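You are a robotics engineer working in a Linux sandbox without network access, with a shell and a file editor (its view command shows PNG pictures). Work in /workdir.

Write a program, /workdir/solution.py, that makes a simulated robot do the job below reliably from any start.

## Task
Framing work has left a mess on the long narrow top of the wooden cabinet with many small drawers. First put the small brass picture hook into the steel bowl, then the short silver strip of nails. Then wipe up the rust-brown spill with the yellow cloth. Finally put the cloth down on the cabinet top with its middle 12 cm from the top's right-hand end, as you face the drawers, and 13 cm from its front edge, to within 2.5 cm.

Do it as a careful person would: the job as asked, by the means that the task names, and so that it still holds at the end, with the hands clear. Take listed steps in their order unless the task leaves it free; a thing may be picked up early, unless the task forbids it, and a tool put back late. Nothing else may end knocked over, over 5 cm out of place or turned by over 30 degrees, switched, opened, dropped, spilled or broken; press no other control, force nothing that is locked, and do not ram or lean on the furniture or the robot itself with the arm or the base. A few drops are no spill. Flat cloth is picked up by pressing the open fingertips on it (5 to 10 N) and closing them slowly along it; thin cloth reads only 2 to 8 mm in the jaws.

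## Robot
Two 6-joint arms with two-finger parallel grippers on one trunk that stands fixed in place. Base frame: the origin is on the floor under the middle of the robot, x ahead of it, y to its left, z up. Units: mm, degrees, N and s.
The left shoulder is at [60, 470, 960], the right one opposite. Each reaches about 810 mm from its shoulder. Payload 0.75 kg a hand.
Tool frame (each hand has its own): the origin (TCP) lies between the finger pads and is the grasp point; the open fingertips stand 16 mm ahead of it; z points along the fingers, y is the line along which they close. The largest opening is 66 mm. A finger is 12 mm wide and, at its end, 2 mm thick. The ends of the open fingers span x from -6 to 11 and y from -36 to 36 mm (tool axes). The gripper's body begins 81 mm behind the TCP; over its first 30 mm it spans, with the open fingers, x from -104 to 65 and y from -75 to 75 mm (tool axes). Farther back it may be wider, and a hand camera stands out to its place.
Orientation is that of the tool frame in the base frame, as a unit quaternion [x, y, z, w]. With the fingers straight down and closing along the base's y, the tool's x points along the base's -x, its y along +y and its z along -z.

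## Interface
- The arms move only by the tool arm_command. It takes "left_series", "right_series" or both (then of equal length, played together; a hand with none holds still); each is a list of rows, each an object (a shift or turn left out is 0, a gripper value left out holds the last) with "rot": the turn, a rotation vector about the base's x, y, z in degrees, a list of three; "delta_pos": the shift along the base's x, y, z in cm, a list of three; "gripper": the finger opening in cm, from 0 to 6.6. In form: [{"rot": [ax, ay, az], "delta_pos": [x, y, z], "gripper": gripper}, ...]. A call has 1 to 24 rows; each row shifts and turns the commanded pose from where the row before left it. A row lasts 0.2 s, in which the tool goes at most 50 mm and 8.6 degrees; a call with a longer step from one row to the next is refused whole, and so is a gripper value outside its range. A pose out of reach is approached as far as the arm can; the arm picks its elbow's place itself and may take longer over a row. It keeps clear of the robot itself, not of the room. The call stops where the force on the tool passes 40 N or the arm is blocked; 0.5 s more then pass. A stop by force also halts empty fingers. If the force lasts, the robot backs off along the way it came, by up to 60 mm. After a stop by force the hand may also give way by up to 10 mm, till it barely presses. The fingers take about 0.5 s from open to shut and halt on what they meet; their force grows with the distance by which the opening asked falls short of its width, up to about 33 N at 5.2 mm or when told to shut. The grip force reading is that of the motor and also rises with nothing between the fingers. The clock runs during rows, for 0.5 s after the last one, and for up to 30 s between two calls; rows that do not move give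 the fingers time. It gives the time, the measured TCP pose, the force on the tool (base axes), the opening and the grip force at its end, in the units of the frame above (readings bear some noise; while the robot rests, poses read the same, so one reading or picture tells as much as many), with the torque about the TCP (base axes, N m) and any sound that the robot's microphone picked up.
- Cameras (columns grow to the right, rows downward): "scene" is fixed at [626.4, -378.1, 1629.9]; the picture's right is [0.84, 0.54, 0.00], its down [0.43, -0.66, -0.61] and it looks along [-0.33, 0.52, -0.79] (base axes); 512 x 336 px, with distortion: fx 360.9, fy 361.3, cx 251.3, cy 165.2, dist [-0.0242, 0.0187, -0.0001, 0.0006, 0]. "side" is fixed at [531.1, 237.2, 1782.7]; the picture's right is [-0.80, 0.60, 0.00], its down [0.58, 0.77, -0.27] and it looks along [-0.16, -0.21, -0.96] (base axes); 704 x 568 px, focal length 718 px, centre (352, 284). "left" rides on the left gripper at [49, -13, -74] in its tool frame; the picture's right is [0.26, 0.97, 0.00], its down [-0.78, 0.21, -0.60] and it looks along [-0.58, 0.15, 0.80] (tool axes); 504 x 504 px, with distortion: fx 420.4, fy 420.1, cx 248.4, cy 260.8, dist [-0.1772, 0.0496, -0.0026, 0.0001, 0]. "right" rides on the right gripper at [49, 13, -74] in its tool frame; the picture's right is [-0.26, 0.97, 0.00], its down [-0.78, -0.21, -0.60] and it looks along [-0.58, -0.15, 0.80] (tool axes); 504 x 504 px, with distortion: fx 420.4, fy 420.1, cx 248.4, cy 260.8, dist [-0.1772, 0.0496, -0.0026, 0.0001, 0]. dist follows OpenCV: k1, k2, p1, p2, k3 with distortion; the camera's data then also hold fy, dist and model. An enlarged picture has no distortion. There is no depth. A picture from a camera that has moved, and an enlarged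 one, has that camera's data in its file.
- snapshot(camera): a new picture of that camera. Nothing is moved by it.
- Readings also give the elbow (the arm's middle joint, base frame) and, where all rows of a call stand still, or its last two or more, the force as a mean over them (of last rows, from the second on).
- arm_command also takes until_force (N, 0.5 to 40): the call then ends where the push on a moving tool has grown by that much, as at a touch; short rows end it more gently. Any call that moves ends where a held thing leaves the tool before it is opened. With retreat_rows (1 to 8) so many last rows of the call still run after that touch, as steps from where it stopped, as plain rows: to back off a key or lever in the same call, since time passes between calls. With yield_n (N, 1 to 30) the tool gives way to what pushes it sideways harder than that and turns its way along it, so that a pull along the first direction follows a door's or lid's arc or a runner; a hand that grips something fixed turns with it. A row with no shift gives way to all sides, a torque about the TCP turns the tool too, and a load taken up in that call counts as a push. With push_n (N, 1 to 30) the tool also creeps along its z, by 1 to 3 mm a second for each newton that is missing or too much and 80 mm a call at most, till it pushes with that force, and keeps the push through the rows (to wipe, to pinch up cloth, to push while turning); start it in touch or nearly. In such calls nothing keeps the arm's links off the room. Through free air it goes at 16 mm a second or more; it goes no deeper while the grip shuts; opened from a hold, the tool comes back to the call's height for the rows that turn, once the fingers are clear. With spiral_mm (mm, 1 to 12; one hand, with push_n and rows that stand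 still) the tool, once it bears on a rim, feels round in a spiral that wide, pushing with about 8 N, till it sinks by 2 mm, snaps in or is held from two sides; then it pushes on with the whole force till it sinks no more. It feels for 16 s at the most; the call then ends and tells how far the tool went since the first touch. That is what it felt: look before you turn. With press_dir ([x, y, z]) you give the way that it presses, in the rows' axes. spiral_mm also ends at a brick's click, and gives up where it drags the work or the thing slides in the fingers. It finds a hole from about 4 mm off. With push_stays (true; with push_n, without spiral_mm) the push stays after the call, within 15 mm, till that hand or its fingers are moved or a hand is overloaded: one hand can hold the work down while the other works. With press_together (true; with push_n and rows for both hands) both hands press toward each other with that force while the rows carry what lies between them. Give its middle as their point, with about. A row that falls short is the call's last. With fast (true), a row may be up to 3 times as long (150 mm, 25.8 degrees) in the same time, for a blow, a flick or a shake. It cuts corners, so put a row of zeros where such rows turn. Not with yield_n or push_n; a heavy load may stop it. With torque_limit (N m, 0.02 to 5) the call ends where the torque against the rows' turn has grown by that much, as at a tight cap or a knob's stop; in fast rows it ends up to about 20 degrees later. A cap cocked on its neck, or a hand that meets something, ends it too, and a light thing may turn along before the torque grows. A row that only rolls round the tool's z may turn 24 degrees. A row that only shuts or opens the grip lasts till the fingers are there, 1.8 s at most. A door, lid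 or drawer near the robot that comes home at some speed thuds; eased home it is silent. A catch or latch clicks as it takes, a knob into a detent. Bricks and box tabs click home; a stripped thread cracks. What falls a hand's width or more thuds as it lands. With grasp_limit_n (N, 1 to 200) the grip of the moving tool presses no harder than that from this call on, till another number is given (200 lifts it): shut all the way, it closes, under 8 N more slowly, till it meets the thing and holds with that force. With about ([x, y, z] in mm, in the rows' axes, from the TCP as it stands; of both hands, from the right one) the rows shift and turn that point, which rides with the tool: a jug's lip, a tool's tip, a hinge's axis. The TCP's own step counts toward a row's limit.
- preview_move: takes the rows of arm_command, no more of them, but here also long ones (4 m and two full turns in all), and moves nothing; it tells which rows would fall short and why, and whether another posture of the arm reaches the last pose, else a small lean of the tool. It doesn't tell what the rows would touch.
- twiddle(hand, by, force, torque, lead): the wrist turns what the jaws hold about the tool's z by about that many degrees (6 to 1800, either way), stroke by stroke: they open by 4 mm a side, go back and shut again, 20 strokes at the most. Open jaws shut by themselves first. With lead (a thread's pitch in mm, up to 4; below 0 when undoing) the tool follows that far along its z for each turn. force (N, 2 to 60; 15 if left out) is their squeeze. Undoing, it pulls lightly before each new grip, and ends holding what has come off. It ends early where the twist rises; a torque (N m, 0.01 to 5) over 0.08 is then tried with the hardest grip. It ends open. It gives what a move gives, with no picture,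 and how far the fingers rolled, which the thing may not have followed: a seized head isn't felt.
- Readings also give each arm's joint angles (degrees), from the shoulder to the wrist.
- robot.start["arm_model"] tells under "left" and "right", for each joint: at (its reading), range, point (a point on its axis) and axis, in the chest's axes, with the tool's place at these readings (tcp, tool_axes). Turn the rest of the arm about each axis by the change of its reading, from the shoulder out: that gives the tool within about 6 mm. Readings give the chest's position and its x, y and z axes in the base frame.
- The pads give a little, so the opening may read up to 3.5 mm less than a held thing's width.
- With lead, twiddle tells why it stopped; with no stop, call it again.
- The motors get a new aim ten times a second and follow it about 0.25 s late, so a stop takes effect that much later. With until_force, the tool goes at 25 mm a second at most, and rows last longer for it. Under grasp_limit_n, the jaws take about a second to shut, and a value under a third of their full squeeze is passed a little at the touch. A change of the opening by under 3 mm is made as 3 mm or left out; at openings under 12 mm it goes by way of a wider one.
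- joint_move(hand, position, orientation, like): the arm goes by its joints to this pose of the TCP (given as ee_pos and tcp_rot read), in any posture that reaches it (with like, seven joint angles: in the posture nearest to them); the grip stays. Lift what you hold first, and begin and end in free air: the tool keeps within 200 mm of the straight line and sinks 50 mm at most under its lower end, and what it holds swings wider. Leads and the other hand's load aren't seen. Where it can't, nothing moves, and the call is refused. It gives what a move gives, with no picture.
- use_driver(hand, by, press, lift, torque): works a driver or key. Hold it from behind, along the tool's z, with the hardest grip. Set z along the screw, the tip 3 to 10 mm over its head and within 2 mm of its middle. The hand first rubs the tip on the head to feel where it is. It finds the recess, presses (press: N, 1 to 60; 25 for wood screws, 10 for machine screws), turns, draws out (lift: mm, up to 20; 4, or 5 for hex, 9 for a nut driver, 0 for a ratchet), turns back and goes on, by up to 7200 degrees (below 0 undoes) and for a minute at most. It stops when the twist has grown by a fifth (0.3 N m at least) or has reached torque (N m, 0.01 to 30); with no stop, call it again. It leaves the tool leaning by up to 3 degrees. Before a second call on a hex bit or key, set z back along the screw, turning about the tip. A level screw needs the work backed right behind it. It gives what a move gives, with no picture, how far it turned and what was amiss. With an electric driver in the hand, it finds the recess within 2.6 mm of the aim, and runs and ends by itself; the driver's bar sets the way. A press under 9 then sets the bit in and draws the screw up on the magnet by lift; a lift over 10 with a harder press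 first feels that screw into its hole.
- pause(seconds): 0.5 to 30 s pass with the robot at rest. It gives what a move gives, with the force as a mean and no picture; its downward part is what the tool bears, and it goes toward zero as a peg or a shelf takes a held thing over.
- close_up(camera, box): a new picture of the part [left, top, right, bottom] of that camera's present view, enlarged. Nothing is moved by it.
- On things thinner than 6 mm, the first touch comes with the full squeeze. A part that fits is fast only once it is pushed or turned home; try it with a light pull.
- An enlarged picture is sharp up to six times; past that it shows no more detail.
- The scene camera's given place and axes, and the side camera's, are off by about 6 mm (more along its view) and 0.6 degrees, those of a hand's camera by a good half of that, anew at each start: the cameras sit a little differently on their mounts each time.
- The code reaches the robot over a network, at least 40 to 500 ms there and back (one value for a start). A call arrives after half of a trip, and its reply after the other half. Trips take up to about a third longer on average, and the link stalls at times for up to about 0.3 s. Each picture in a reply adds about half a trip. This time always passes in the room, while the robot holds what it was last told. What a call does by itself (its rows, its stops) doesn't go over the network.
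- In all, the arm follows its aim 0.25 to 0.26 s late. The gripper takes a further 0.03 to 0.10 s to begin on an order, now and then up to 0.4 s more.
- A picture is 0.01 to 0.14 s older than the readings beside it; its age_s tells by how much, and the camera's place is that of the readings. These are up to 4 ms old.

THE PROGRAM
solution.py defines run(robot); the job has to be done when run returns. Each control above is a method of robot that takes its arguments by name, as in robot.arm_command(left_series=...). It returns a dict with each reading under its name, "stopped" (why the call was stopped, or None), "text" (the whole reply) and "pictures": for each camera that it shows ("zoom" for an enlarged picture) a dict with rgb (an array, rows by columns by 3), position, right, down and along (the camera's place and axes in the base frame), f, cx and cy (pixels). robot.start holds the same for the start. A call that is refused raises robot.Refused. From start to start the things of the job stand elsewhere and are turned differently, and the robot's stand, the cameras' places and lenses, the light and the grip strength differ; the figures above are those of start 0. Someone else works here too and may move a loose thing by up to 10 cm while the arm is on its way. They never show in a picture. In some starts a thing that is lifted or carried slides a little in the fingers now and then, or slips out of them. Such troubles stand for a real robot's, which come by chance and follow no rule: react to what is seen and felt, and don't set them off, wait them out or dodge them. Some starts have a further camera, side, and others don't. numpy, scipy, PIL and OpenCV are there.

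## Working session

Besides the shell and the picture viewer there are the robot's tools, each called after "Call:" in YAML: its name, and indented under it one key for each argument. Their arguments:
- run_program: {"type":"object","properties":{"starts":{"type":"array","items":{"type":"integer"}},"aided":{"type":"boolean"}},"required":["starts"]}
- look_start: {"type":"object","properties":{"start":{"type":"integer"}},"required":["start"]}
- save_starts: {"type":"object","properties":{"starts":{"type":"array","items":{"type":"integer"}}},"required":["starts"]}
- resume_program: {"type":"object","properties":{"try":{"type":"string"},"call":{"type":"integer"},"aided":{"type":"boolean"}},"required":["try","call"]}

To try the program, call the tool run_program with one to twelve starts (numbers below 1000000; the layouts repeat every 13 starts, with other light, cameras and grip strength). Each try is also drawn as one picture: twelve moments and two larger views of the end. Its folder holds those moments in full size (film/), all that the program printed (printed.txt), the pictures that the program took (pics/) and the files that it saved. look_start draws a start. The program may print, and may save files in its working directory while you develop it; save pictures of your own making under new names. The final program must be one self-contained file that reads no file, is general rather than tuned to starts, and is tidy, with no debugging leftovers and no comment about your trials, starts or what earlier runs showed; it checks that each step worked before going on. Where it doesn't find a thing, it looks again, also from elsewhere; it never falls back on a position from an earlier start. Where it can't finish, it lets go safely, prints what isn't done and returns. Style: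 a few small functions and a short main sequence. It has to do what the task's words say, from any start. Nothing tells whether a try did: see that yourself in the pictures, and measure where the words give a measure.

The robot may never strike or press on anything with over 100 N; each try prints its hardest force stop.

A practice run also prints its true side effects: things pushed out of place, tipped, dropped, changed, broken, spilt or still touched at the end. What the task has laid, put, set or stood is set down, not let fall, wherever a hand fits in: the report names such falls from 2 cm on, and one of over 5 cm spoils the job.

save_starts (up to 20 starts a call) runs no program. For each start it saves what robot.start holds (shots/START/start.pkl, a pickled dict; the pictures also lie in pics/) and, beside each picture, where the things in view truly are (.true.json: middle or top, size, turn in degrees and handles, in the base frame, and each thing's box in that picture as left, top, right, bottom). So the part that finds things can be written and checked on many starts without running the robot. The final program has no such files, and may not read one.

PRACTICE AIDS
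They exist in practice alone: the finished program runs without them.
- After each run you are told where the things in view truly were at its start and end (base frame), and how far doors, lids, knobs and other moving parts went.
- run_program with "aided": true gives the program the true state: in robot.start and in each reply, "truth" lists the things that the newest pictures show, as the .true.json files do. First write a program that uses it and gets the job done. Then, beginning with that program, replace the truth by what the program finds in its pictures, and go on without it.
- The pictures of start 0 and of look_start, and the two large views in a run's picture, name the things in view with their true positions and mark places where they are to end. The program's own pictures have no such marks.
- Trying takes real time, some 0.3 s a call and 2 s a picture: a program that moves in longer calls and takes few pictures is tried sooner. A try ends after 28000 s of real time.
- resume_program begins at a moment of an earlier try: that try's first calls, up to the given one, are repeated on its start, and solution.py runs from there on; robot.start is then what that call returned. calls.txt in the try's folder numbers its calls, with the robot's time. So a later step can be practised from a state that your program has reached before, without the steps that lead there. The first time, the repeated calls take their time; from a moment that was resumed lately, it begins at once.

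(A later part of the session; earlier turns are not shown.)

```bash
cd /workdir && cp dev/main.py solution.py && wc -l solution.py && cat solution.py
```

```text
732 solution.py
"""Puts a picture hook and a strip of nails into a bowl, wipes up a spill and lays the cloth down.

Lengths are in mm and angles in degrees. Places are in the base frame unless they are
(u, v) on the cabinet top: u from its front edge, v from its right-hand end.
"""
from collections import namedtuple
from contextlib import suppress
from itertools import chain, product

import cv2
import numpy as np
from scipy.optimize import least_squares
from scipy.spatial.transform import Rotation as Rot

Kind = namedtuple("Kind", "name length width height from_afar from_near seat")
Thing = namedtuple("Thing", "place yaw")

CLOTH_GOAL = (130, 120)
BOWL_RADIUS, BOWL_HEIGHT, BOWL_FLOOR = 60, 60, 6
SHOULDERS = {"left": np.array([60, 470, 960]), "right": np.array([60, -470, 960])}
ARM, WRIST = 580, 216               # shoulder to wrist when nearly stretched; wrist to fingertips
FINGERTIP = 35                      # from the middle of the open fingers
SAFE, HOVER, NEAR = 100, 35, 16     # heights: clear of the bowl; clear of the small things; to creep down from
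UP, STILL = np.array([0.0, 0.0, 1.0]), {"delta_pos": [0, 0, 0]}
FIXED_CAMERAS = ("side", "scene")
HAND_DOUBT, FIXED_DOUBT = (4, 4, 3, 3, 3, 3), (5, 5, 5, 0.4, 0.4, 0.4)     # likely errors of place and turn
GRID = np.mgrid[-60:360, -30:900]       # (u, v) of the cells of a plan view
# Postures from which a hand looks over the top: the fingertips' place and (yaw, tilt, lean).
OUTLOOKS = {"left": np.array([[(320, 110, 1090), (-15, 0, 8)], [(330, 230, 1100), (-15, 0, 8)],
                              [(430, 250, 1070), (-45, 0, -8)], [(340, 110, 1000), (-50, 0, 12)]]),
            "right": np.array([[(320, -200, 1110), (15, 0, 8)], [(320, -210, 1170), (20, 0, 16)],
                               [(400, -150, 1070), (25, 0, 0)], [(330, -300, 1000), (25, 0, 8)]])}
# Outer points of fingers, rail and camera, from the fingertips in the tool's axes.
HAND_BODY = np.array([(x, side * y, z) for side in (-1, 1) for x, y, z in (
    (0, 24, -15), (10, 38, -40), (-10, 38, -40), (20, 38, -65), (-20, 38, -65),
    (25, 78, -85), (-25, 78, -85), (65, 35, -85), (65, 0, -85))])


class Unfinished(Exception):
    """A step that could not be done."""


def heading(yaw):
    return np.array([np.cos(np.radians(yaw)), np.sin(np.radians(yaw)), 0.0])


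def bearing(way):
    return np.degrees(np.arctan2(way[1], way[0]))


def span(way):
    return np.linalg.norm(way[..., :2], axis=-1)


def tool_turn(angles):
    """The tool's orientation for (yaw, tilt, lean); all zero is straight down, camera to the robot.

    Tilt lifts the left fingertip over the right one; lean points the fingers forward.
    """
    return Rot.from_euler("ZXY", np.multiply(angles, [1, 1, -1]), degrees=True) * Rot.from_quat([0, 1, 0, 0])


# ---------------------------------------------------------------- pictures
# A colour is a = log(R/G), b = log(G/B) and light = log(G), each less that of the top's wood.

def is_brass(a, b, light):
    return (b + 0.25 * np.maximum(light, 0) > 0.2) & (a < 0.3)


def is_steel(a, b, light):
    return a + b < -0.3


def is_ribbed_steel(a, b, light):
    ribs = cv2.cornerMinEigenVal(np.nan_to_num(light), 5) > 0.0025
    return ribs & is_steel(a, b, light) & ~grown(np.isnan(light), 2)


def is_cloth(a, b, light):
    return (a < -0.055) & (b > -0.3) & (b < 0.25) & (light > -0.7)


def is_rust(a, b, light):
    return (a > -0.05) & (b < -0.09) & (light > -1.1) & (light < -0.3)


HOOK = Kind("picture hook", 40, 14, 3, is_brass, is_brass, 12)
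NAILS = Kind("strip of nails", 60, 12, 9, is_steel, is_ribbed_steel, -10)
CLOTH = Kind("cloth", 156, 156, 8, is_cloth, is_cloth, None)


def disc(size):
    return cv2.getStructuringElement(cv2.MORPH_ELLIPSE, (size, size))


def grown(mask, by):
    return cv2.dilate(mask.astype(np.uint8), disc(2 * by + 1)) > 0


def opened(mask, thinnest):
    return cv2.morphologyEx(mask.astype(np.uint8), cv2.MORPH_OPEN, disc(thinnest))


def outlines(mask, thinnest):
    """The outlines of the mask's patches, largest first."""
    found = cv2.findContours(opened(mask, thinnest), cv2.RETR_EXTERNAL, cv2.CHAIN_APPROX_NONE)[0]
    return sorted(found, key=cv2.contourArea, reverse=True)


def wood_colour(colour, guess):
    """The commonest colour near the guess; with no guess, near the richest of the bright colours."""
    if guess is None:
        richness = np.where(colour[..., 2] > np.percentile(colour[..., 2], 95) - 0.6, colour[..., :2].sum(-1), 0)
        guess = np.median(colour[richness > np.percentile(richness, 93)], 0)
    for _ in range(4):
        alike = colour[(abs(colour - guess) < (0.06, 0.09, 0.6)).all(-1)]
        guess = np.median(alike, 0) if len(alike) > 5000 else guess
    return guess


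class Top:
    """The cabinet top's front right corner, turn and depth; the bowl's last place; the fixed cameras' errors."""

    def __init__(self, x, y, z, yaw, depth):
        self.corner, self.z, self.yaw, self.depth = np.array([x, y, z]), z, yaw, depth
        self.axes = np.array([heading(yaw), heading(yaw + 90), UP])
        self.bowl, self.cameras = None, {}

    def at(self, u, v, height=0.0):
        return self.corner + np.stack(np.broadcast_arrays(u, v, height), -1) @ self.axes

    def local(self, places):
        return (places - self.corner) @ self.axes.T

    def margin(self, places):
        """How far places lie within the top's edges."""
        u, v, _ = np.moveaxis(self.local(places), -1, 0)
        return np.minimum(np.minimum(u, self.depth - u), v)


class View:
    """One picture's colours, with its camera's lens and place."""

    def __init__(self, picture, wood=None, pivot=None, error=(0,) * 6):
        logs = np.log(cv2.GaussianBlur(picture["rgb"].astype(np.float32), (0, 0), 1) + 2)
        colour = np.dstack([logs[..., 0] - logs[..., 1], logs[..., 1] - logs[..., 2], logs[..., 1]])
        self.wood = wood_colour(colour, wood)
        self.colour = colour - self.wood
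        self.focal = np.array([picture["f"], picture.get("fy", picture["f"])])
        self.centre = np.array([picture["cx"], picture["cy"]])
        self.dist = np.array(picture.get("dist", np.zeros(5)), float)
        self.given = np.array([picture[key] for key in ("position", "right", "down", "along")], float)
        self.pivot = self.given[0] if pivot is None else pivot
        self.correct(error)

    def correct(self, error):
        """Shifts the camera by error[:3] and turns it by error[3:] about the pivot."""
        turn = Rot.from_rotvec(error[3:], degrees=True)
        self.place = self.pivot + error[:3] + turn.apply(self.given[0] - self.pivot)
        self.axes = turn.apply(self.given[1:])

    def rays(self, pixels):
        """Unit directions in the camera's own axes."""
        flat = ((np.array(pixels, float) - self.centre) / self.focal).reshape(-1, 1, 2)
        flat = cv2.undistortPointsIter(flat, np.eye(3), self.dist, None, None, (3, 30, 1e-6))[:, 0]
        rays = np.c_[flat, np.ones(len(flat))]
        return rays / np.linalg.norm(rays, axis=1)[:, None]

    def pixels(self, places):
        seen = (places - self.place) @ self.axes.T
        x, y = np.moveaxis(seen[..., :2] / np.maximum(seen[..., 2:], 1), -1, 0)
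        k1, k2, p1, p2, k3 = self.dist
        r = np.minimum(x * x + y * y, 1.2)
        gain = 1 + r * (k1 + r * (k2 + r * k3))
        bent = [x * gain + 2 * p1 * x * y + p2 * (r + 2 * x * x), y * gain + 2 * p2 * x * y + p1 * (r + 2 * y * y)]
        return np.where(seen[..., 2:] > 1, np.stack(bent, -1) * self.focal + self.centre, -9)

    def plan(self, top, height=0.0, margin=2):
        """The colours on the grid at a height over the top; NaN where hidden or seen beside the top."""
        places = top.at(*GRID, height)
        colour = cv2.remap(self.colour, np.float32(self.pixels(places)), None, cv2.INTER_LINEAR,
                           borderValue=(np.nan,) * 3)
        behind = places + (places - self.place) * height / (self.place[2] - top.z - height)
        colour[top.margin(behind) < margin] = np.nan
        return np.moveaxis(colour, -1, 0)


# ---------------------------------------------------------------- finding things

def top_edges(view):
    """Rays to the top's front edge, back edge and right-hand end, as far as they show."""
    a, b, light = np.moveaxis(view.colour, -1, 0)
    found = outlines((a + b > -0.25) & (light > -0.5), 7)
    if not found:
        return [np.zeros((0, 3))] * 3
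    pixels = np.concatenate(found[:1])[:, 0]
    rays = view.rays(pixels)
    down = rays @ view.axes
    level = down[:, :2] / np.maximum(-down[:, 2:], 0.1)
    run = np.roll(level, -8, 0) - np.roll(level, 8, 0)
    hidden = grown(np.pad(np.isnan(a[1:-1, 1:-1]), 1, constant_values=True), 6)[pixels[:, 1], pixels[:, 0]]
    return [rays[~hidden & (run @ way > 0.9 * span(run))] for way in ((0, -1), (0, 1), (1, 0))]


def fit_top(views, doubts):
    """The top, and each camera's error of place and turn, that agree best with the edges in its views."""
    edges = [[top_edges(view) for view in own] for own in views]
    if any(sum(map(len, edge)) < 100 for edge in zip(*chain(*edges))):
        raise Unfinished("the top's edges are nowhere to be seen")
    doubt = np.concatenate(doubts)

    def misses(x, cap):
        top = Top(*x[:5])
        lines = [(top.corner, top.axes[1]), (top.at(top.depth, 0), -top.axes[1]), (top.corner, -top.axes[0])]
        result = []
        for own, own_edges, error in zip(views, edges, x[5:].reshape(-1, 6)):
            for view, seen in zip(own, own_edges):
                view.correct(error)
                for rays, (point, way) in zip(seen, lines):
                    inward = view.axes @ np.cross(point - view.place, way)
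                    result.append(view.focal[0] * rays @ inward / np.linalg.norm(inward))
        miss = np.concatenate(result) - 1       # an outline runs a pixel inside its edge
        return np.r_[0.1 * np.sign(miss) * cap * np.sqrt(np.log1p((miss / cap) ** 2)), x[5:] / doubt]

    x = np.r_[400, -300, 800, 0, 300, 0 * doubt]
    for cap in (50, 10, 3):
        x = least_squares(misses, x, args=(cap,), x_scale="jac").x
    return Top(*x[:5]), x[5:].reshape(-1, 6)


def best_match(evidence, patterns):
    """The highest score of any pattern on a plan view, which pattern it was, and its (u, v)."""
    scores = np.array([cv2.filter2D(np.float32(evidence), -1, np.float32(p), borderType=0) for p in patterns])
    which, row, column = np.unravel_index(scores.argmax(), scores.shape)
    return scores.max(), which, GRID[:, row, column]


def beyond_bar(offsets, kind, yaw):
    """How far points, given from the middle of a thing, lie beyond its ends and beyond its sides."""
    return (abs(offsets[..., :2] @ heading(yaw)[:2]) - kind.length / 2,
            abs(offsets[..., :2] @ heading(yaw + 90)[:2]) - kind.width / 2)


def bar_pattern(kind, yaw):
    """Scores up to 1 on a bar of the thing's size that stands free at its sides and ends."""
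    reach = int(np.hypot(kind.length, kind.width) / 2) + 15
    along, across = beyond_bar(np.mgrid[-reach:reach + 1, -reach:reach + 1].transpose(1, 2, 0), kind, yaw)
    body = np.clip(0.5 - along / 6, 0, 1) * np.clip(0.5 - across / 4, 0, 1)
    sides = (along < 0) * np.clip(across / 4, 0, 1) * (across < 9)
    ends = (across < 0) * np.clip(along / 10, 0, 1) * (along < 14)
    return body / body.sum() - 0.6 * sides / sides.sum() - 0.5 * ends / ends.sum()


def best_bar(evidence, top, kind):
    yaws = range(0, 180, 5)
    score, which, (u, v) = best_match(evidence, [bar_pattern(kind, yaw) for yaw in yaws])
    return Thing(top.at(u, v), top.yaw + yaws[which]) if score > 0.4 else None


def clear_of_bowl(view, top, spare):
    """The cells of a plan view that the bowl neither stands on nor hides, with some to spare."""
    places = top.at(*GRID)
    sight = (view.place - places) * BOWL_HEIGHT / (view.place[2] - top.z)
    return np.all([span(places + share * sight - top.bowl) > BOWL_RADIUS * (3 + share) / 4 + spare
                   for share in np.linspace(0, 1, 4)], 0)


def unseen(colour, top):
    """The cells of a plan view that lie well on the top, but behind a finger or outside the picture."""
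    return np.isnan(colour[0]) & (top.margin(top.at(*GRID)) > 20)


def find_small(view, top, kind):
    """The thing on the top. From afar, where no detail shows, only what is small and seen whole counts."""
    colour, free = view.plan(top, kind.height), clear_of_bowl(view, top, 8)
    if view.place[2] < top.z + 160:
        return best_bar(kind.from_near(*colour) & free, top, kind)
    evidence = kind.from_afar(*colour) & free
    _, patch, boxes, _ = cv2.connectedComponentsWithStats(opened(evidence | grown(unseen(colour, top), 2), 5))
    return best_bar(evidence & (span(boxes[patch, 2:4]) < 100), top, kind)


def find_bowl(view, top):
    """The middle of the bowl's foot, from the circle of its rim."""
    colour = view.plan(top, BOWL_HEIGHT, margin=-np.inf)
    evidence = np.where(np.isnan(colour[0]), 0, is_steel(*colour) - 0.5)
    out = np.hypot(*np.mgrid[-75:76, -75:76])
    rings = [np.sign(radius - out) * np.clip(9 - abs(radius - out), 0, None) / (radius * 254)
             for radius in BOWL_RADIUS + np.arange(-4, 8)]
    score, which, (u, v) = best_match(evidence, rings)
    return top.at(u, v) if score > 0.3 and top.margin(top.at(u, v)) > 0 else None


def bowl_has_moved(view, top):
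    """From just over its rim, where little of that shows: whether the steel is not where the bowl was."""
    colour = view.plan(top, BOWL_HEIGHT)
    wrong = is_steel(*colour) != (span(top.at(*GRID) - top.bowl) < BOWL_RADIUS)
    seen = ~np.isnan(colour[0])
    return wrong[seen].sum() > 0.22 * seen.sum()


def find_cloth(view, top):
    """The middle of the cloth, if all of it is in view.

    Bright wood looks yellow too, so only the yellowest cells count, as many as the cloth has, and
    only within the square that fits them best. Their hull takes in stains and folds.
    """
    colour = view.plan(top, CLOTH.height, margin=4)
    redness = np.where(is_cloth(*colour) & clear_of_bowl(view, top, 10), colour[0], 0)
    evidence = redness < np.sort(redness, None)[CLOTH.length * CLOTH.width]
    square = best_bar(evidence, top, CLOTH)
    if square is None:
        return None
    within = np.maximum(*beyond_bar(top.at(*GRID) - square.place, CLOTH, square.yaw)) < 6
    found = outlines(cv2.morphologyEx(opened(evidence & within, 7), cv2.MORPH_CLOSE, disc(25)), 7)
    if not found or grown(unseen(colour, top), 3)[found[0][:, 0, 1], found[0][:, 0, 0]].mean() > 0.13:
        return None
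    moments = cv2.moments(cv2.convexHull(found[0]))
    return top.at(*(GRID[:, 0, 0] + np.array([moments["m01"], moments["m10"]]) / moments["m00"]))


def find_spill(view, top):
    """The places that are covered by the spill; None if none is."""
    rust = opened(is_rust(*view.plan(top, margin=8)) & clear_of_bowl(view, top, 20), 5)
    return top.at(*GRID)[rust > 0] if rust.any() else None
< truncated lines 328-407 >
...: float(width) / 10} for width in widths], **options):
                return True
        return False

    def holds(self):
        return bool(0.6 < self.read("width") < 25) and not self.lost

    def wrist(self, place, angles):
        """Where the wrist would be, from the shoulder, for the fingertips at a place."""
        fingers = Rot.from_rotvec(-self.error[3:], degrees=True).apply(tool_turn(angles).apply(UP))
        return place - self.error[:3] - WRIST * fingers - self.shoulder

    def reaching(self, place, lean=0):
        """Angles with which the hand points from its shoulder to a place, leaning more only if it must."""
        angles = np.array([bearing(place - self.shoulder), 0, lean])
        while angles[2] < 40 and np.linalg.norm(self.wrist(place, angles)) > ARM + 10:
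            angles[2] += 1
        return angles

    def rise(self, z):
        """Goes straight up; the soft arm may need several tries to leave what it pressed on."""
        for _ in range(3):
            if self.place[2] < z - 15:
                self.go(np.r_[self.place[:2], z])

    def travel(self, top, place, angles):
        """Goes to a place by a way that is clear of all on the top."""
        self.rise(top.z + SAFE)
        above = np.r_[place[:2], max(place[2], top.z + SAFE)]
        if not any(self.go(above, angles) for _ in range(3)):
            raise Unfinished(f"the {self.name} arm is blocked")
        if place[2] < top.z + SAFE:
            self.go(place, angles)

    def touch(self, z, push):
        """Creeps down until the fingertips, or what they hold, bear on something at about that height."""
        for _ in range(6):
            before = self.place[2]
            if self.play([STILL] * 8, push) and before - self.place[2] < 1 and before < z + 30:
                self.last_touch = self.place, self.angles
                return True
        return False

    def level(self):
        """Rocks the open, pressing fingertips to the tilt at which their middle is lowest, as both bear there."""
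        place, angles, felt = self.place, self.angles, []
        for tilt in (6, 12, 8, 4, 0, -4, -8, -12):
            self.go(place, angles + [0, tilt, 0], push=7)
            felt.append((self.angles[1], self.place[2]))
        tilts, heights = np.transpose(felt[1:])
        options = np.linspace(tilts[0] - 1, tilts[-1] + 1, 90)
        rises = FINGERTIP * abs(np.sin(np.radians(tilts[:, None] - options)))
        angles[1] = options[np.polyfit(tilts, heights[:, None] - rises, 1, full=True)[1].argmin()]
        return self.go(place, angles, push=7) and self.go(place, angles, push=7)

    def sight_fingertips(self):
        """Finds the point of the shut fingers in the picture, since the camera sits a little off."""
        self.jaws(0)
        view, corner = self.look(fingers=True), np.array([7.0, 0.0, 0.0])
        column, row = np.int32(view.pixels(self.place + self.turn.apply(corner))) - 45
        found = outlines(view.colour[row:row + 90, column:column + 90, 2] < -0.95, 5)
        self.jaws(66)
        if found and 3 < found[0][:, 0, 1].min() < 80:
            outline = found[0][:, 0]
            point = outline[outline[:, 1] < outline[:, 1].min() + 4].mean(0) + (column, row)
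            eye, ray = self.turn.inv().apply([view.place - self.place, view.rays(point)[0] @ view.axes])
            self.tip = self.tip + eye - ray * eye[2] / ray[2] - corner


def survey(robot, hands):
    """Looks over the top from each outlook, and corrects the hands' readings by what they saw."""
    views = []
    for hand in hands:
        hand.go(*OUTLOOKS[hand.name][0])
        hand.sight_fingertips()
        views.append([])
        for outlook in OUTLOOKS[hand.name][::-1]:
            hand.go(*outlook)
            views[-1].append(hand.look())
    fixed = {name: [View(picture)] for name, picture in robot.start["pictures"].items() if name in FIXED_CAMERAS}
    top, errors = fit_top([*views, *fixed.values()], [HAND_DOUBT] * len(views) + [FIXED_DOUBT] * len(fixed))
    for hand, error in zip(hands, errors):
        hand.error = error
    top.cameras = dict(zip(fixed, errors[len(hands):]))
    return top


def fixed_views(robot, top):
    for name, error in top.cameras.items():
        yield View(robot.snapshot(camera=name)["pictures"][name], error=error)


def outlook_views(hand, top):
    """Shut fingers hide the far half of the picture, so a hand that holds something leans further."""
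    for place, angles in OUTLOOKS[hand.name]:
        if np.linalg.norm(hand.place - place) > 25:
            hand.travel(top, place, angles + [0, 0, 20 * hand.holds()])
        yield hand.look()


def sightings(hand, top, find, *what, rounds=1):
    """Whatever `find` finds in one view after the other; a laden hand moves only if it has to."""
    for _ in range(rounds):
        at_once = fixed_views(hand.robot, top) if hand.holds() else ()
        for view in chain(at_once, outlook_views(hand, top), fixed_views(hand.robot, top)):
            found = find(view, top, *what)
            if found is not None:
                yield found


def search(hand, top, name, find):
    for found in sightings(hand, top, find):
        return found
    raise Unfinished(f"the {name} is nowhere to be seen")


# ---------------------------------------------------------------- into the bowl

def plan_grip(hand, top, kind, thing):
    """The opening, and the angles that best line the hand up with the thing.

    They keep it within reach and clear of the bowl, with no fingertip dipping over the top's edge.
    """
    outward = bearing(thing.place - hand.shoulder)
    options = np.array(list(product(outward + np.arange(-90, 91, 5), range(-12, 13, 4), range(0, 41, 5))))
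    (yaw, tilt, lean), turns = options.T, tool_turn(options).as_matrix()
    skew = abs((yaw - thing.yaw + 90) % 180 - 90)
    beyond = np.linalg.norm(hand.wrist(thing.place + SAFE * UP, options), axis=1) - ARM
    body = thing.place - top.bowl + np.einsum("nij,kj->nki", turns, HAND_BODY)
    inside = np.minimum(BOWL_RADIUS + 10 - span(body), BOWL_HEIGHT + 15 - body[..., 2]).max(1)
    tips = thing.place + np.einsum("nij,kj->nki", turns, [(0, -15, 0), (0, 15, 0)])
    dip = (top.z + 2.5 - top.margin(tips).clip(0) / 6 - tips[..., 2]).max(1)
    costs = (skew / 15, lean / 20, tilt / kind.height, (yaw - outward) / 90,
             beyond.clip(0) / 4, inside.clip(0) / 3, dip.clip(0))
    best = np.square(costs).sum(0).argmin()
    return kind.width + 16 + 0.005 * skew[best] ** 2, options[best]


def straddle(hand, top, kind, thing, angles):
    """Sets the open fingertips down on both sides of the thing, and again if they are seen off its middle."""
    felt = 0        # how much higher the top is felt than it is seen
    for _ in range(3):
        hand.rise(top.z + felt + HOVER)
        aim = thing.place + hand.place - hand.toe
        for height in (NEAR + 12, NEAR):
            hand.go(aim + (felt + height) * UP, angles)
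        if not hand.touch(top.z, 5):
            return False
        felt = hand.toe[2] - top.z
        thing = find_small(hand.look(), top, kind._replace(height=kind.height + felt))
        axes = np.array([heading(angles[0]), heading(angles[0] + 90)])
        if thing is None or (abs(axes @ (thing.place - hand.toe)) < (kind.length / 5, 7)).all():
            break
    return True


def pick_up(hand, top, kind, thing):
    """Hovers over the thing, follows it if it has moved, and grips it lightly by its middle."""
    for attempt in range(4):
        opening, angles = plan_grip(hand, top, kind, thing)
        hand.travel(top, thing.place + HOVER * UP - 12 * heading(angles[0]), angles)
        hand.jaws(opening + 4 * attempt)
        guess, thing = thing, find_small(hand.look(), top, kind)
        if thing is None:
            return False
        if span(thing.place - guess.place) > 20 or abs(np.sin(np.radians(thing.yaw - guess.yaw))) > 0.3:
            continue
        if straddle(hand, top, kind, thing, angles):
            hand.jaws(0, rows=6, grasp_limit_n=200)
            hand.play([STILL], grasp_limit_n=5)         # a hard grip would fling a thing that slips
            hand.rise(top.z + HOVER)
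            if hand.holds():
                return True
    return False


def look_into_bowl(hand, top):
    """Hovers over the bowl, follows it if it has moved, and gives the view from there."""
    for seen in chain([top.bowl], sightings(hand, top, find_bowl)):
        for _ in range(3):
            angles = hand.reaching(seen + SAFE * UP, np.clip(hand.angles[2], 0, 12))
            hand.travel(top, seen + (SAFE + 10) * UP - 35 * heading(angles[0]), angles)
            view = hand.look()
            guess, seen = seen, find_bowl(view, top)
            if seen is None:
                break
            if span(seen - guess) < 20:
                top.bowl = seen
                return view
    raise Unfinished("the bowl couldn't be seen from above")


def set_in_bowl(hand, top, kind):
    """Carries the held thing over the bowl and sets it on its floor; tells whether it stayed in the grip."""
    for attempt in range(4):
        look_into_bowl(hand, top)
        angles = hand.reaching(top.bowl + SAFE * UP, np.clip(hand.angles[2], 0, 12))
        seat = top.bowl + kind.seat * heading(angles[0] + 90) + 0.4 * angles[2] * heading(angles[0])
        if hand.holds():
            hand.travel(top, seat + (BOWL_HEIGHT + 10) * UP, angles)
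            if attempt < 2 and bowl_has_moved(hand.look(), top):
                continue
        if hand.holds():
            hand.go(seat + (BOWL_FLOOR + NEAR) * UP, angles, step=15)
        if not hand.holds() or hand.touch(top.z + BOWL_FLOOR, 4):
            held = hand.holds()
            hand.jaws(kind.width + 9)
            return held
    raise Unfinished("the bowl's floor wasn't felt")


def put_in_bowl(hand, top, kind):
    """Puts the thing in, and again whenever it isn't seen there but on the top."""
    set_down = False
    for thing in sightings(hand, top, find_small, kind, rounds=3):
        if pick_up(hand, top, kind, thing):
            set_down = set_in_bowl(hand, top, kind)
            hand.rise(top.z + SAFE)
            hand.jaws(66)
            if lies_in_bowl(look_into_bowl(hand, top), top, kind):
                return
        hand.rise(top.z + SAFE)
        hand.jaws(66)
    if not (set_down or lies_in_bowl(look_into_bowl(hand, top), top, kind)):
        raise Unfinished(f"the {kind.name} couldn't be found or held")


# ---------------------------------------------------------------- the cloth

def pinch_cloth(hand, top, angles):
    """Presses the open fingertips on the cloth's middle and closes them slowly along it."""
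    for cloth in sightings(hand, top, find_cloth, rounds=2):
        hand.travel(top, cloth + HOVER * UP, angles)
        hand.go(cloth + NEAR * UP, angles)
        if hand.touch(top.z, 6) and hand.level() and hand.jaws(0, rows=14, push=6) and hand.holds():
            return
        let_go(hand, top)
    raise Unfinished("the cloth couldn't be found or pinched up")


def slide(hand, top, places):
    """Slides the pinched cloth through places, pressing it on the top, within reach and clear of the bowl."""
    rows, last = [], hand.place
    for place in places:
        place = np.r_[place[:2], last[2]]
        wrist, bowl = hand.wrist(place, hand.angles), top.bowl - place
        place -= wrist * [1, 1, 0] * max(0, 1 - np.sqrt((ARM + 18) ** 2 - wrist[2] ** 2) / span(wrist))
        place -= bowl * [1, 1, 0] * max(0, (BOWL_RADIUS + 35) / span(bowl) - 1)
        count = int(span(place - last) / 14) + 1
        rows += [{"delta_pos": list((place - last) / count / 10)}] * count
        last = place
    return hand.play(rows, push=5) and hand.holds()


def plan_strokes(hand, spill):
    """Strokes to and fro over the spill, from its far side to its near side."""
    axes = np.array([heading(bearing(spill.mean(0) - hand.shoulder) + turn) for turn in (0, 90)])
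    (near, right), (far, left) = np.percentile(spill @ axes.T, (0, 100), axis=0)
    lines = np.linspace(far, near, int((far - near) / 25) + 2)
    return [(out, end) @ axes for k, out in enumerate(lines) for end in (right - 25, left + 25)[::(-1) ** k]]


def let_go(hand, top):
    """Opens the fingers on the top, which spreads a pinched cloth, and goes up."""
    hand.jaws(66, rows=8, push=4)
    hand.rise(top.z + SAFE)


def wipe_up(hand, watcher, top):
    """Wipes until the other hand's camera sees no more of the spill."""
    spill = search(watcher, top, "spill", find_spill)
    angles = np.array([bearing(spill.mean(0) - hand.shoulder), 0, 40])
    for _ in range(4):
        if not hand.holds():
            pinch_cloth(hand, top, angles)
        if not slide(hand, top, plan_strokes(hand, spill) + [top.at(*CLOTH_GOAL)]):
            let_go(hand, top)
            continue
        spill = find_spill(watcher.look(), top)
        if spill is None:
            return
    raise Unfinished("some of the spill is left")


def lay_cloth(hand, top):
    """Draws the cloth to its place and lets go; then measures, and does it again if it lies off."""
    goal, angles = top.at(*CLOTH_GOAL), hand.angles
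    aim = goal + hand.place - hand.toe + 5 * top.axes[1]     # the cloth runs on a little as it spreads
    for _ in range(4):
        if not hand.holds():
            pinch_cloth(hand, top, angles)
            slide(hand, top, [aim + 70 * top.axes[1]])
        for _ in range(2):
            slide(hand, top, [aim])
        let_go(hand, top)
        if span(search(hand, top, "cloth", find_cloth) - goal) < 16:
            return
    raise Unfinished("the cloth lies off its place")


def stand_clear(hand, top):
    """Sets down whatever the hand still holds, where it last touched the top, and goes up."""
    if hand.holds() and hand.last_touch:
        if hand.place[2] > top.z + 20:
            hand.travel(top, hand.last_touch[0] + NEAR * UP, hand.last_touch[1])
            hand.touch(top.z, 4)
        hand.jaws(30, rows=6, push=4)
    hand.rise(top.z + SAFE)


def run(robot):
    left, right, top = Hand(robot, "left"), Hand(robot, "right"), None
    steps = [("put the picture hook into the bowl", lambda: put_in_bowl(left, top, HOOK)),
             ("put the strip of nails into the bowl", lambda: put_in_bowl(left, top, NAILS)),
             ("wipe up the spill", lambda: wipe_up(right, left, top)),
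             ("put the cloth in its place", lambda: lay_cloth(right, top))]
    try:
        top = survey(robot, [right, left])
        top.bowl = search(left, top, "bowl", find_bowl)
        while steps:
            steps[0][1]()
            del steps[0]
        print("All done.")
    except (Unfinished, robot.Refused) as trouble:
        print(f"Stopped: {trouble}. Not done:", "; ".join(name for name, _ in steps))
        for hand in (left, right) if top else ():
            with suppress(Unfinished, robot.Refused):
                stand_clear(hand, top)
```

```bash
cd /workdir && sed -n 325,412p solution.py && python3 -m pyflakes solution.py; grep -n "open(\|print(\|truth\|trace" solution.py
```

```text
    return top.at(*GRID)[rust > 0] if rust.any() else None


def lies_in_bowl(view, top, kind):
    evidence = kind.from_near(*view.plan(top, BOWL_FLOOR + kind.height, margin=-np.inf))
    return best_bar(evidence & (span(top.at(*GRID) - top.bowl) < BOWL_RADIUS - 8), top, kind) is not None


# ---------------------------------------------------------------- the hands

class Hand:
    """An arm, steered by the point between its fingertips, and the camera that rides on it."""

    def __init__(self, robot, name):
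        self.robot, self.name, self.shoulder, self.reading = robot, name, SHOULDERS[name], robot.start
        self.error, self.tip = np.zeros(6), np.array([0.0, 0.0, 16.0])
        self.wood, self.last_touch, self.lost = None, None, False

    def read(self, what):
        return np.array(self.reading[f"{self.name}_{what}"], float)

    @property
    def turn(self):
        return Rot.from_rotvec(self.error[3:], degrees=True) * Rot.from_quat(self.read("tcp_rot"))

    @property
    def angles(self):
        return (self.turn * tool_turn((0, 0, 0)).inv()).as_euler("ZXY", degrees=True) * [1, 1, -1]

    @property
    def place(self):
        return self.read("ee_pos") + self.error[:3] + self.turn.apply(self.tip)

    @property
    def toe(self):
        """Where the fingertips bear on the top: leaning ones do so with their rear corner."""
        return self.place + self.turn.apply([np.clip(self.angles[2] / 3, 0, 7), 0, 0])

    def look(self, fingers=False):
        """A view from the hand, with its own fingers blanked out unless they are asked for."""
        picture = self.robot.snapshot(camera=self.name)["pictures"][self.name]
        view = View(picture, self.wood, self.read("ee_pos"), self.error)
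        if self.wood is None:
            self.wood = view.wood
        zone, inner = np.zeros(view.colour.shape[:2], np.uint8), self.read("width") / 2 - 5
        for side in () if fingers else (-1, 1):
            corners = np.array([[12, inner, 5], [0, inner, -20], [-9, inner, -70], [0, 120, -70], [12, 120, 5]])
            cv2.fillPoly(zone, [np.int32(view.pixels(self.place + self.turn.apply(corners * [1, side, 1])))], 1)
        view.colour[grown(zone & (view.colour[..., 2] < -0.75), 3)] = np.nan
        return view

    def play(self, rows, push=None, **options):
        """Runs rows, pressing down with `push` newtons if given; tells whether they ran to the end."""
        if push:
            options.update(push_n=push, press_dir=[0, 0, -1])
        for first in range(0, len(rows), 24):
            self.reading = self.robot.arm_command(**{f"{self.name}_series": rows[first:first + 24]}, **options)
            if self.reading["stopped"]:
                self.lost |= "left the tool" in self.reading["stopped"]
                return False
        return True

    def go(self, place, angles=None, step=30, push=None):
        """Takes the fingertips straight to a place; with `push`, along what they press on."""
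        shift = (place - self.place) * [1, 1, not push]
        swing = np.zeros(3) if angles is None else angles - self.angles
        count = int(max(np.linalg.norm(shift) / step, np.linalg.norm(swing) / 7)) + 1
        share = np.linspace(0, 1, count + 1)[:, None]
        turns = tool_turn(self.angles + share * swing)
        shifts = np.diff(share * shift - turns.apply(self.tip), axis=0)
        spins = (turns[1:] * turns[:-1].inv()).as_rotvec(degrees=True)
        spins = Rot.from_rotvec(-self.error[3:], degrees=True).apply(spins)
        rows = [{"delta_pos": list(d / 10), "rot": list(s)} for d, s in zip(shifts, spins)]
        return self.play(rows + [STILL] * 4 if push else rows, push)

    def jaws(self, opening, rows=3, **options):
        """Opens or shuts the fingers evenly, and goes on if a stop has halted them."""
        for _ in range(3):
            self.lost = False
            widths = np.linspace(np.clip(self.read("width"), 0, 66), opening, rows + 1)[1:]
            if self.play([{"gripper": float(width) / 10} for width in widths], **options):
                return True
        return False

    def holds(self):
        return bool(0.6 < self.read("width") < 25) and not self.lost

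    def wrist(self, place, angles):
727:        print("All done.")
729:        print(f"Stopped: {trouble}. Not done:", "; ".join(name for name, _ in steps))
python3.13: No module named pyflakes
```

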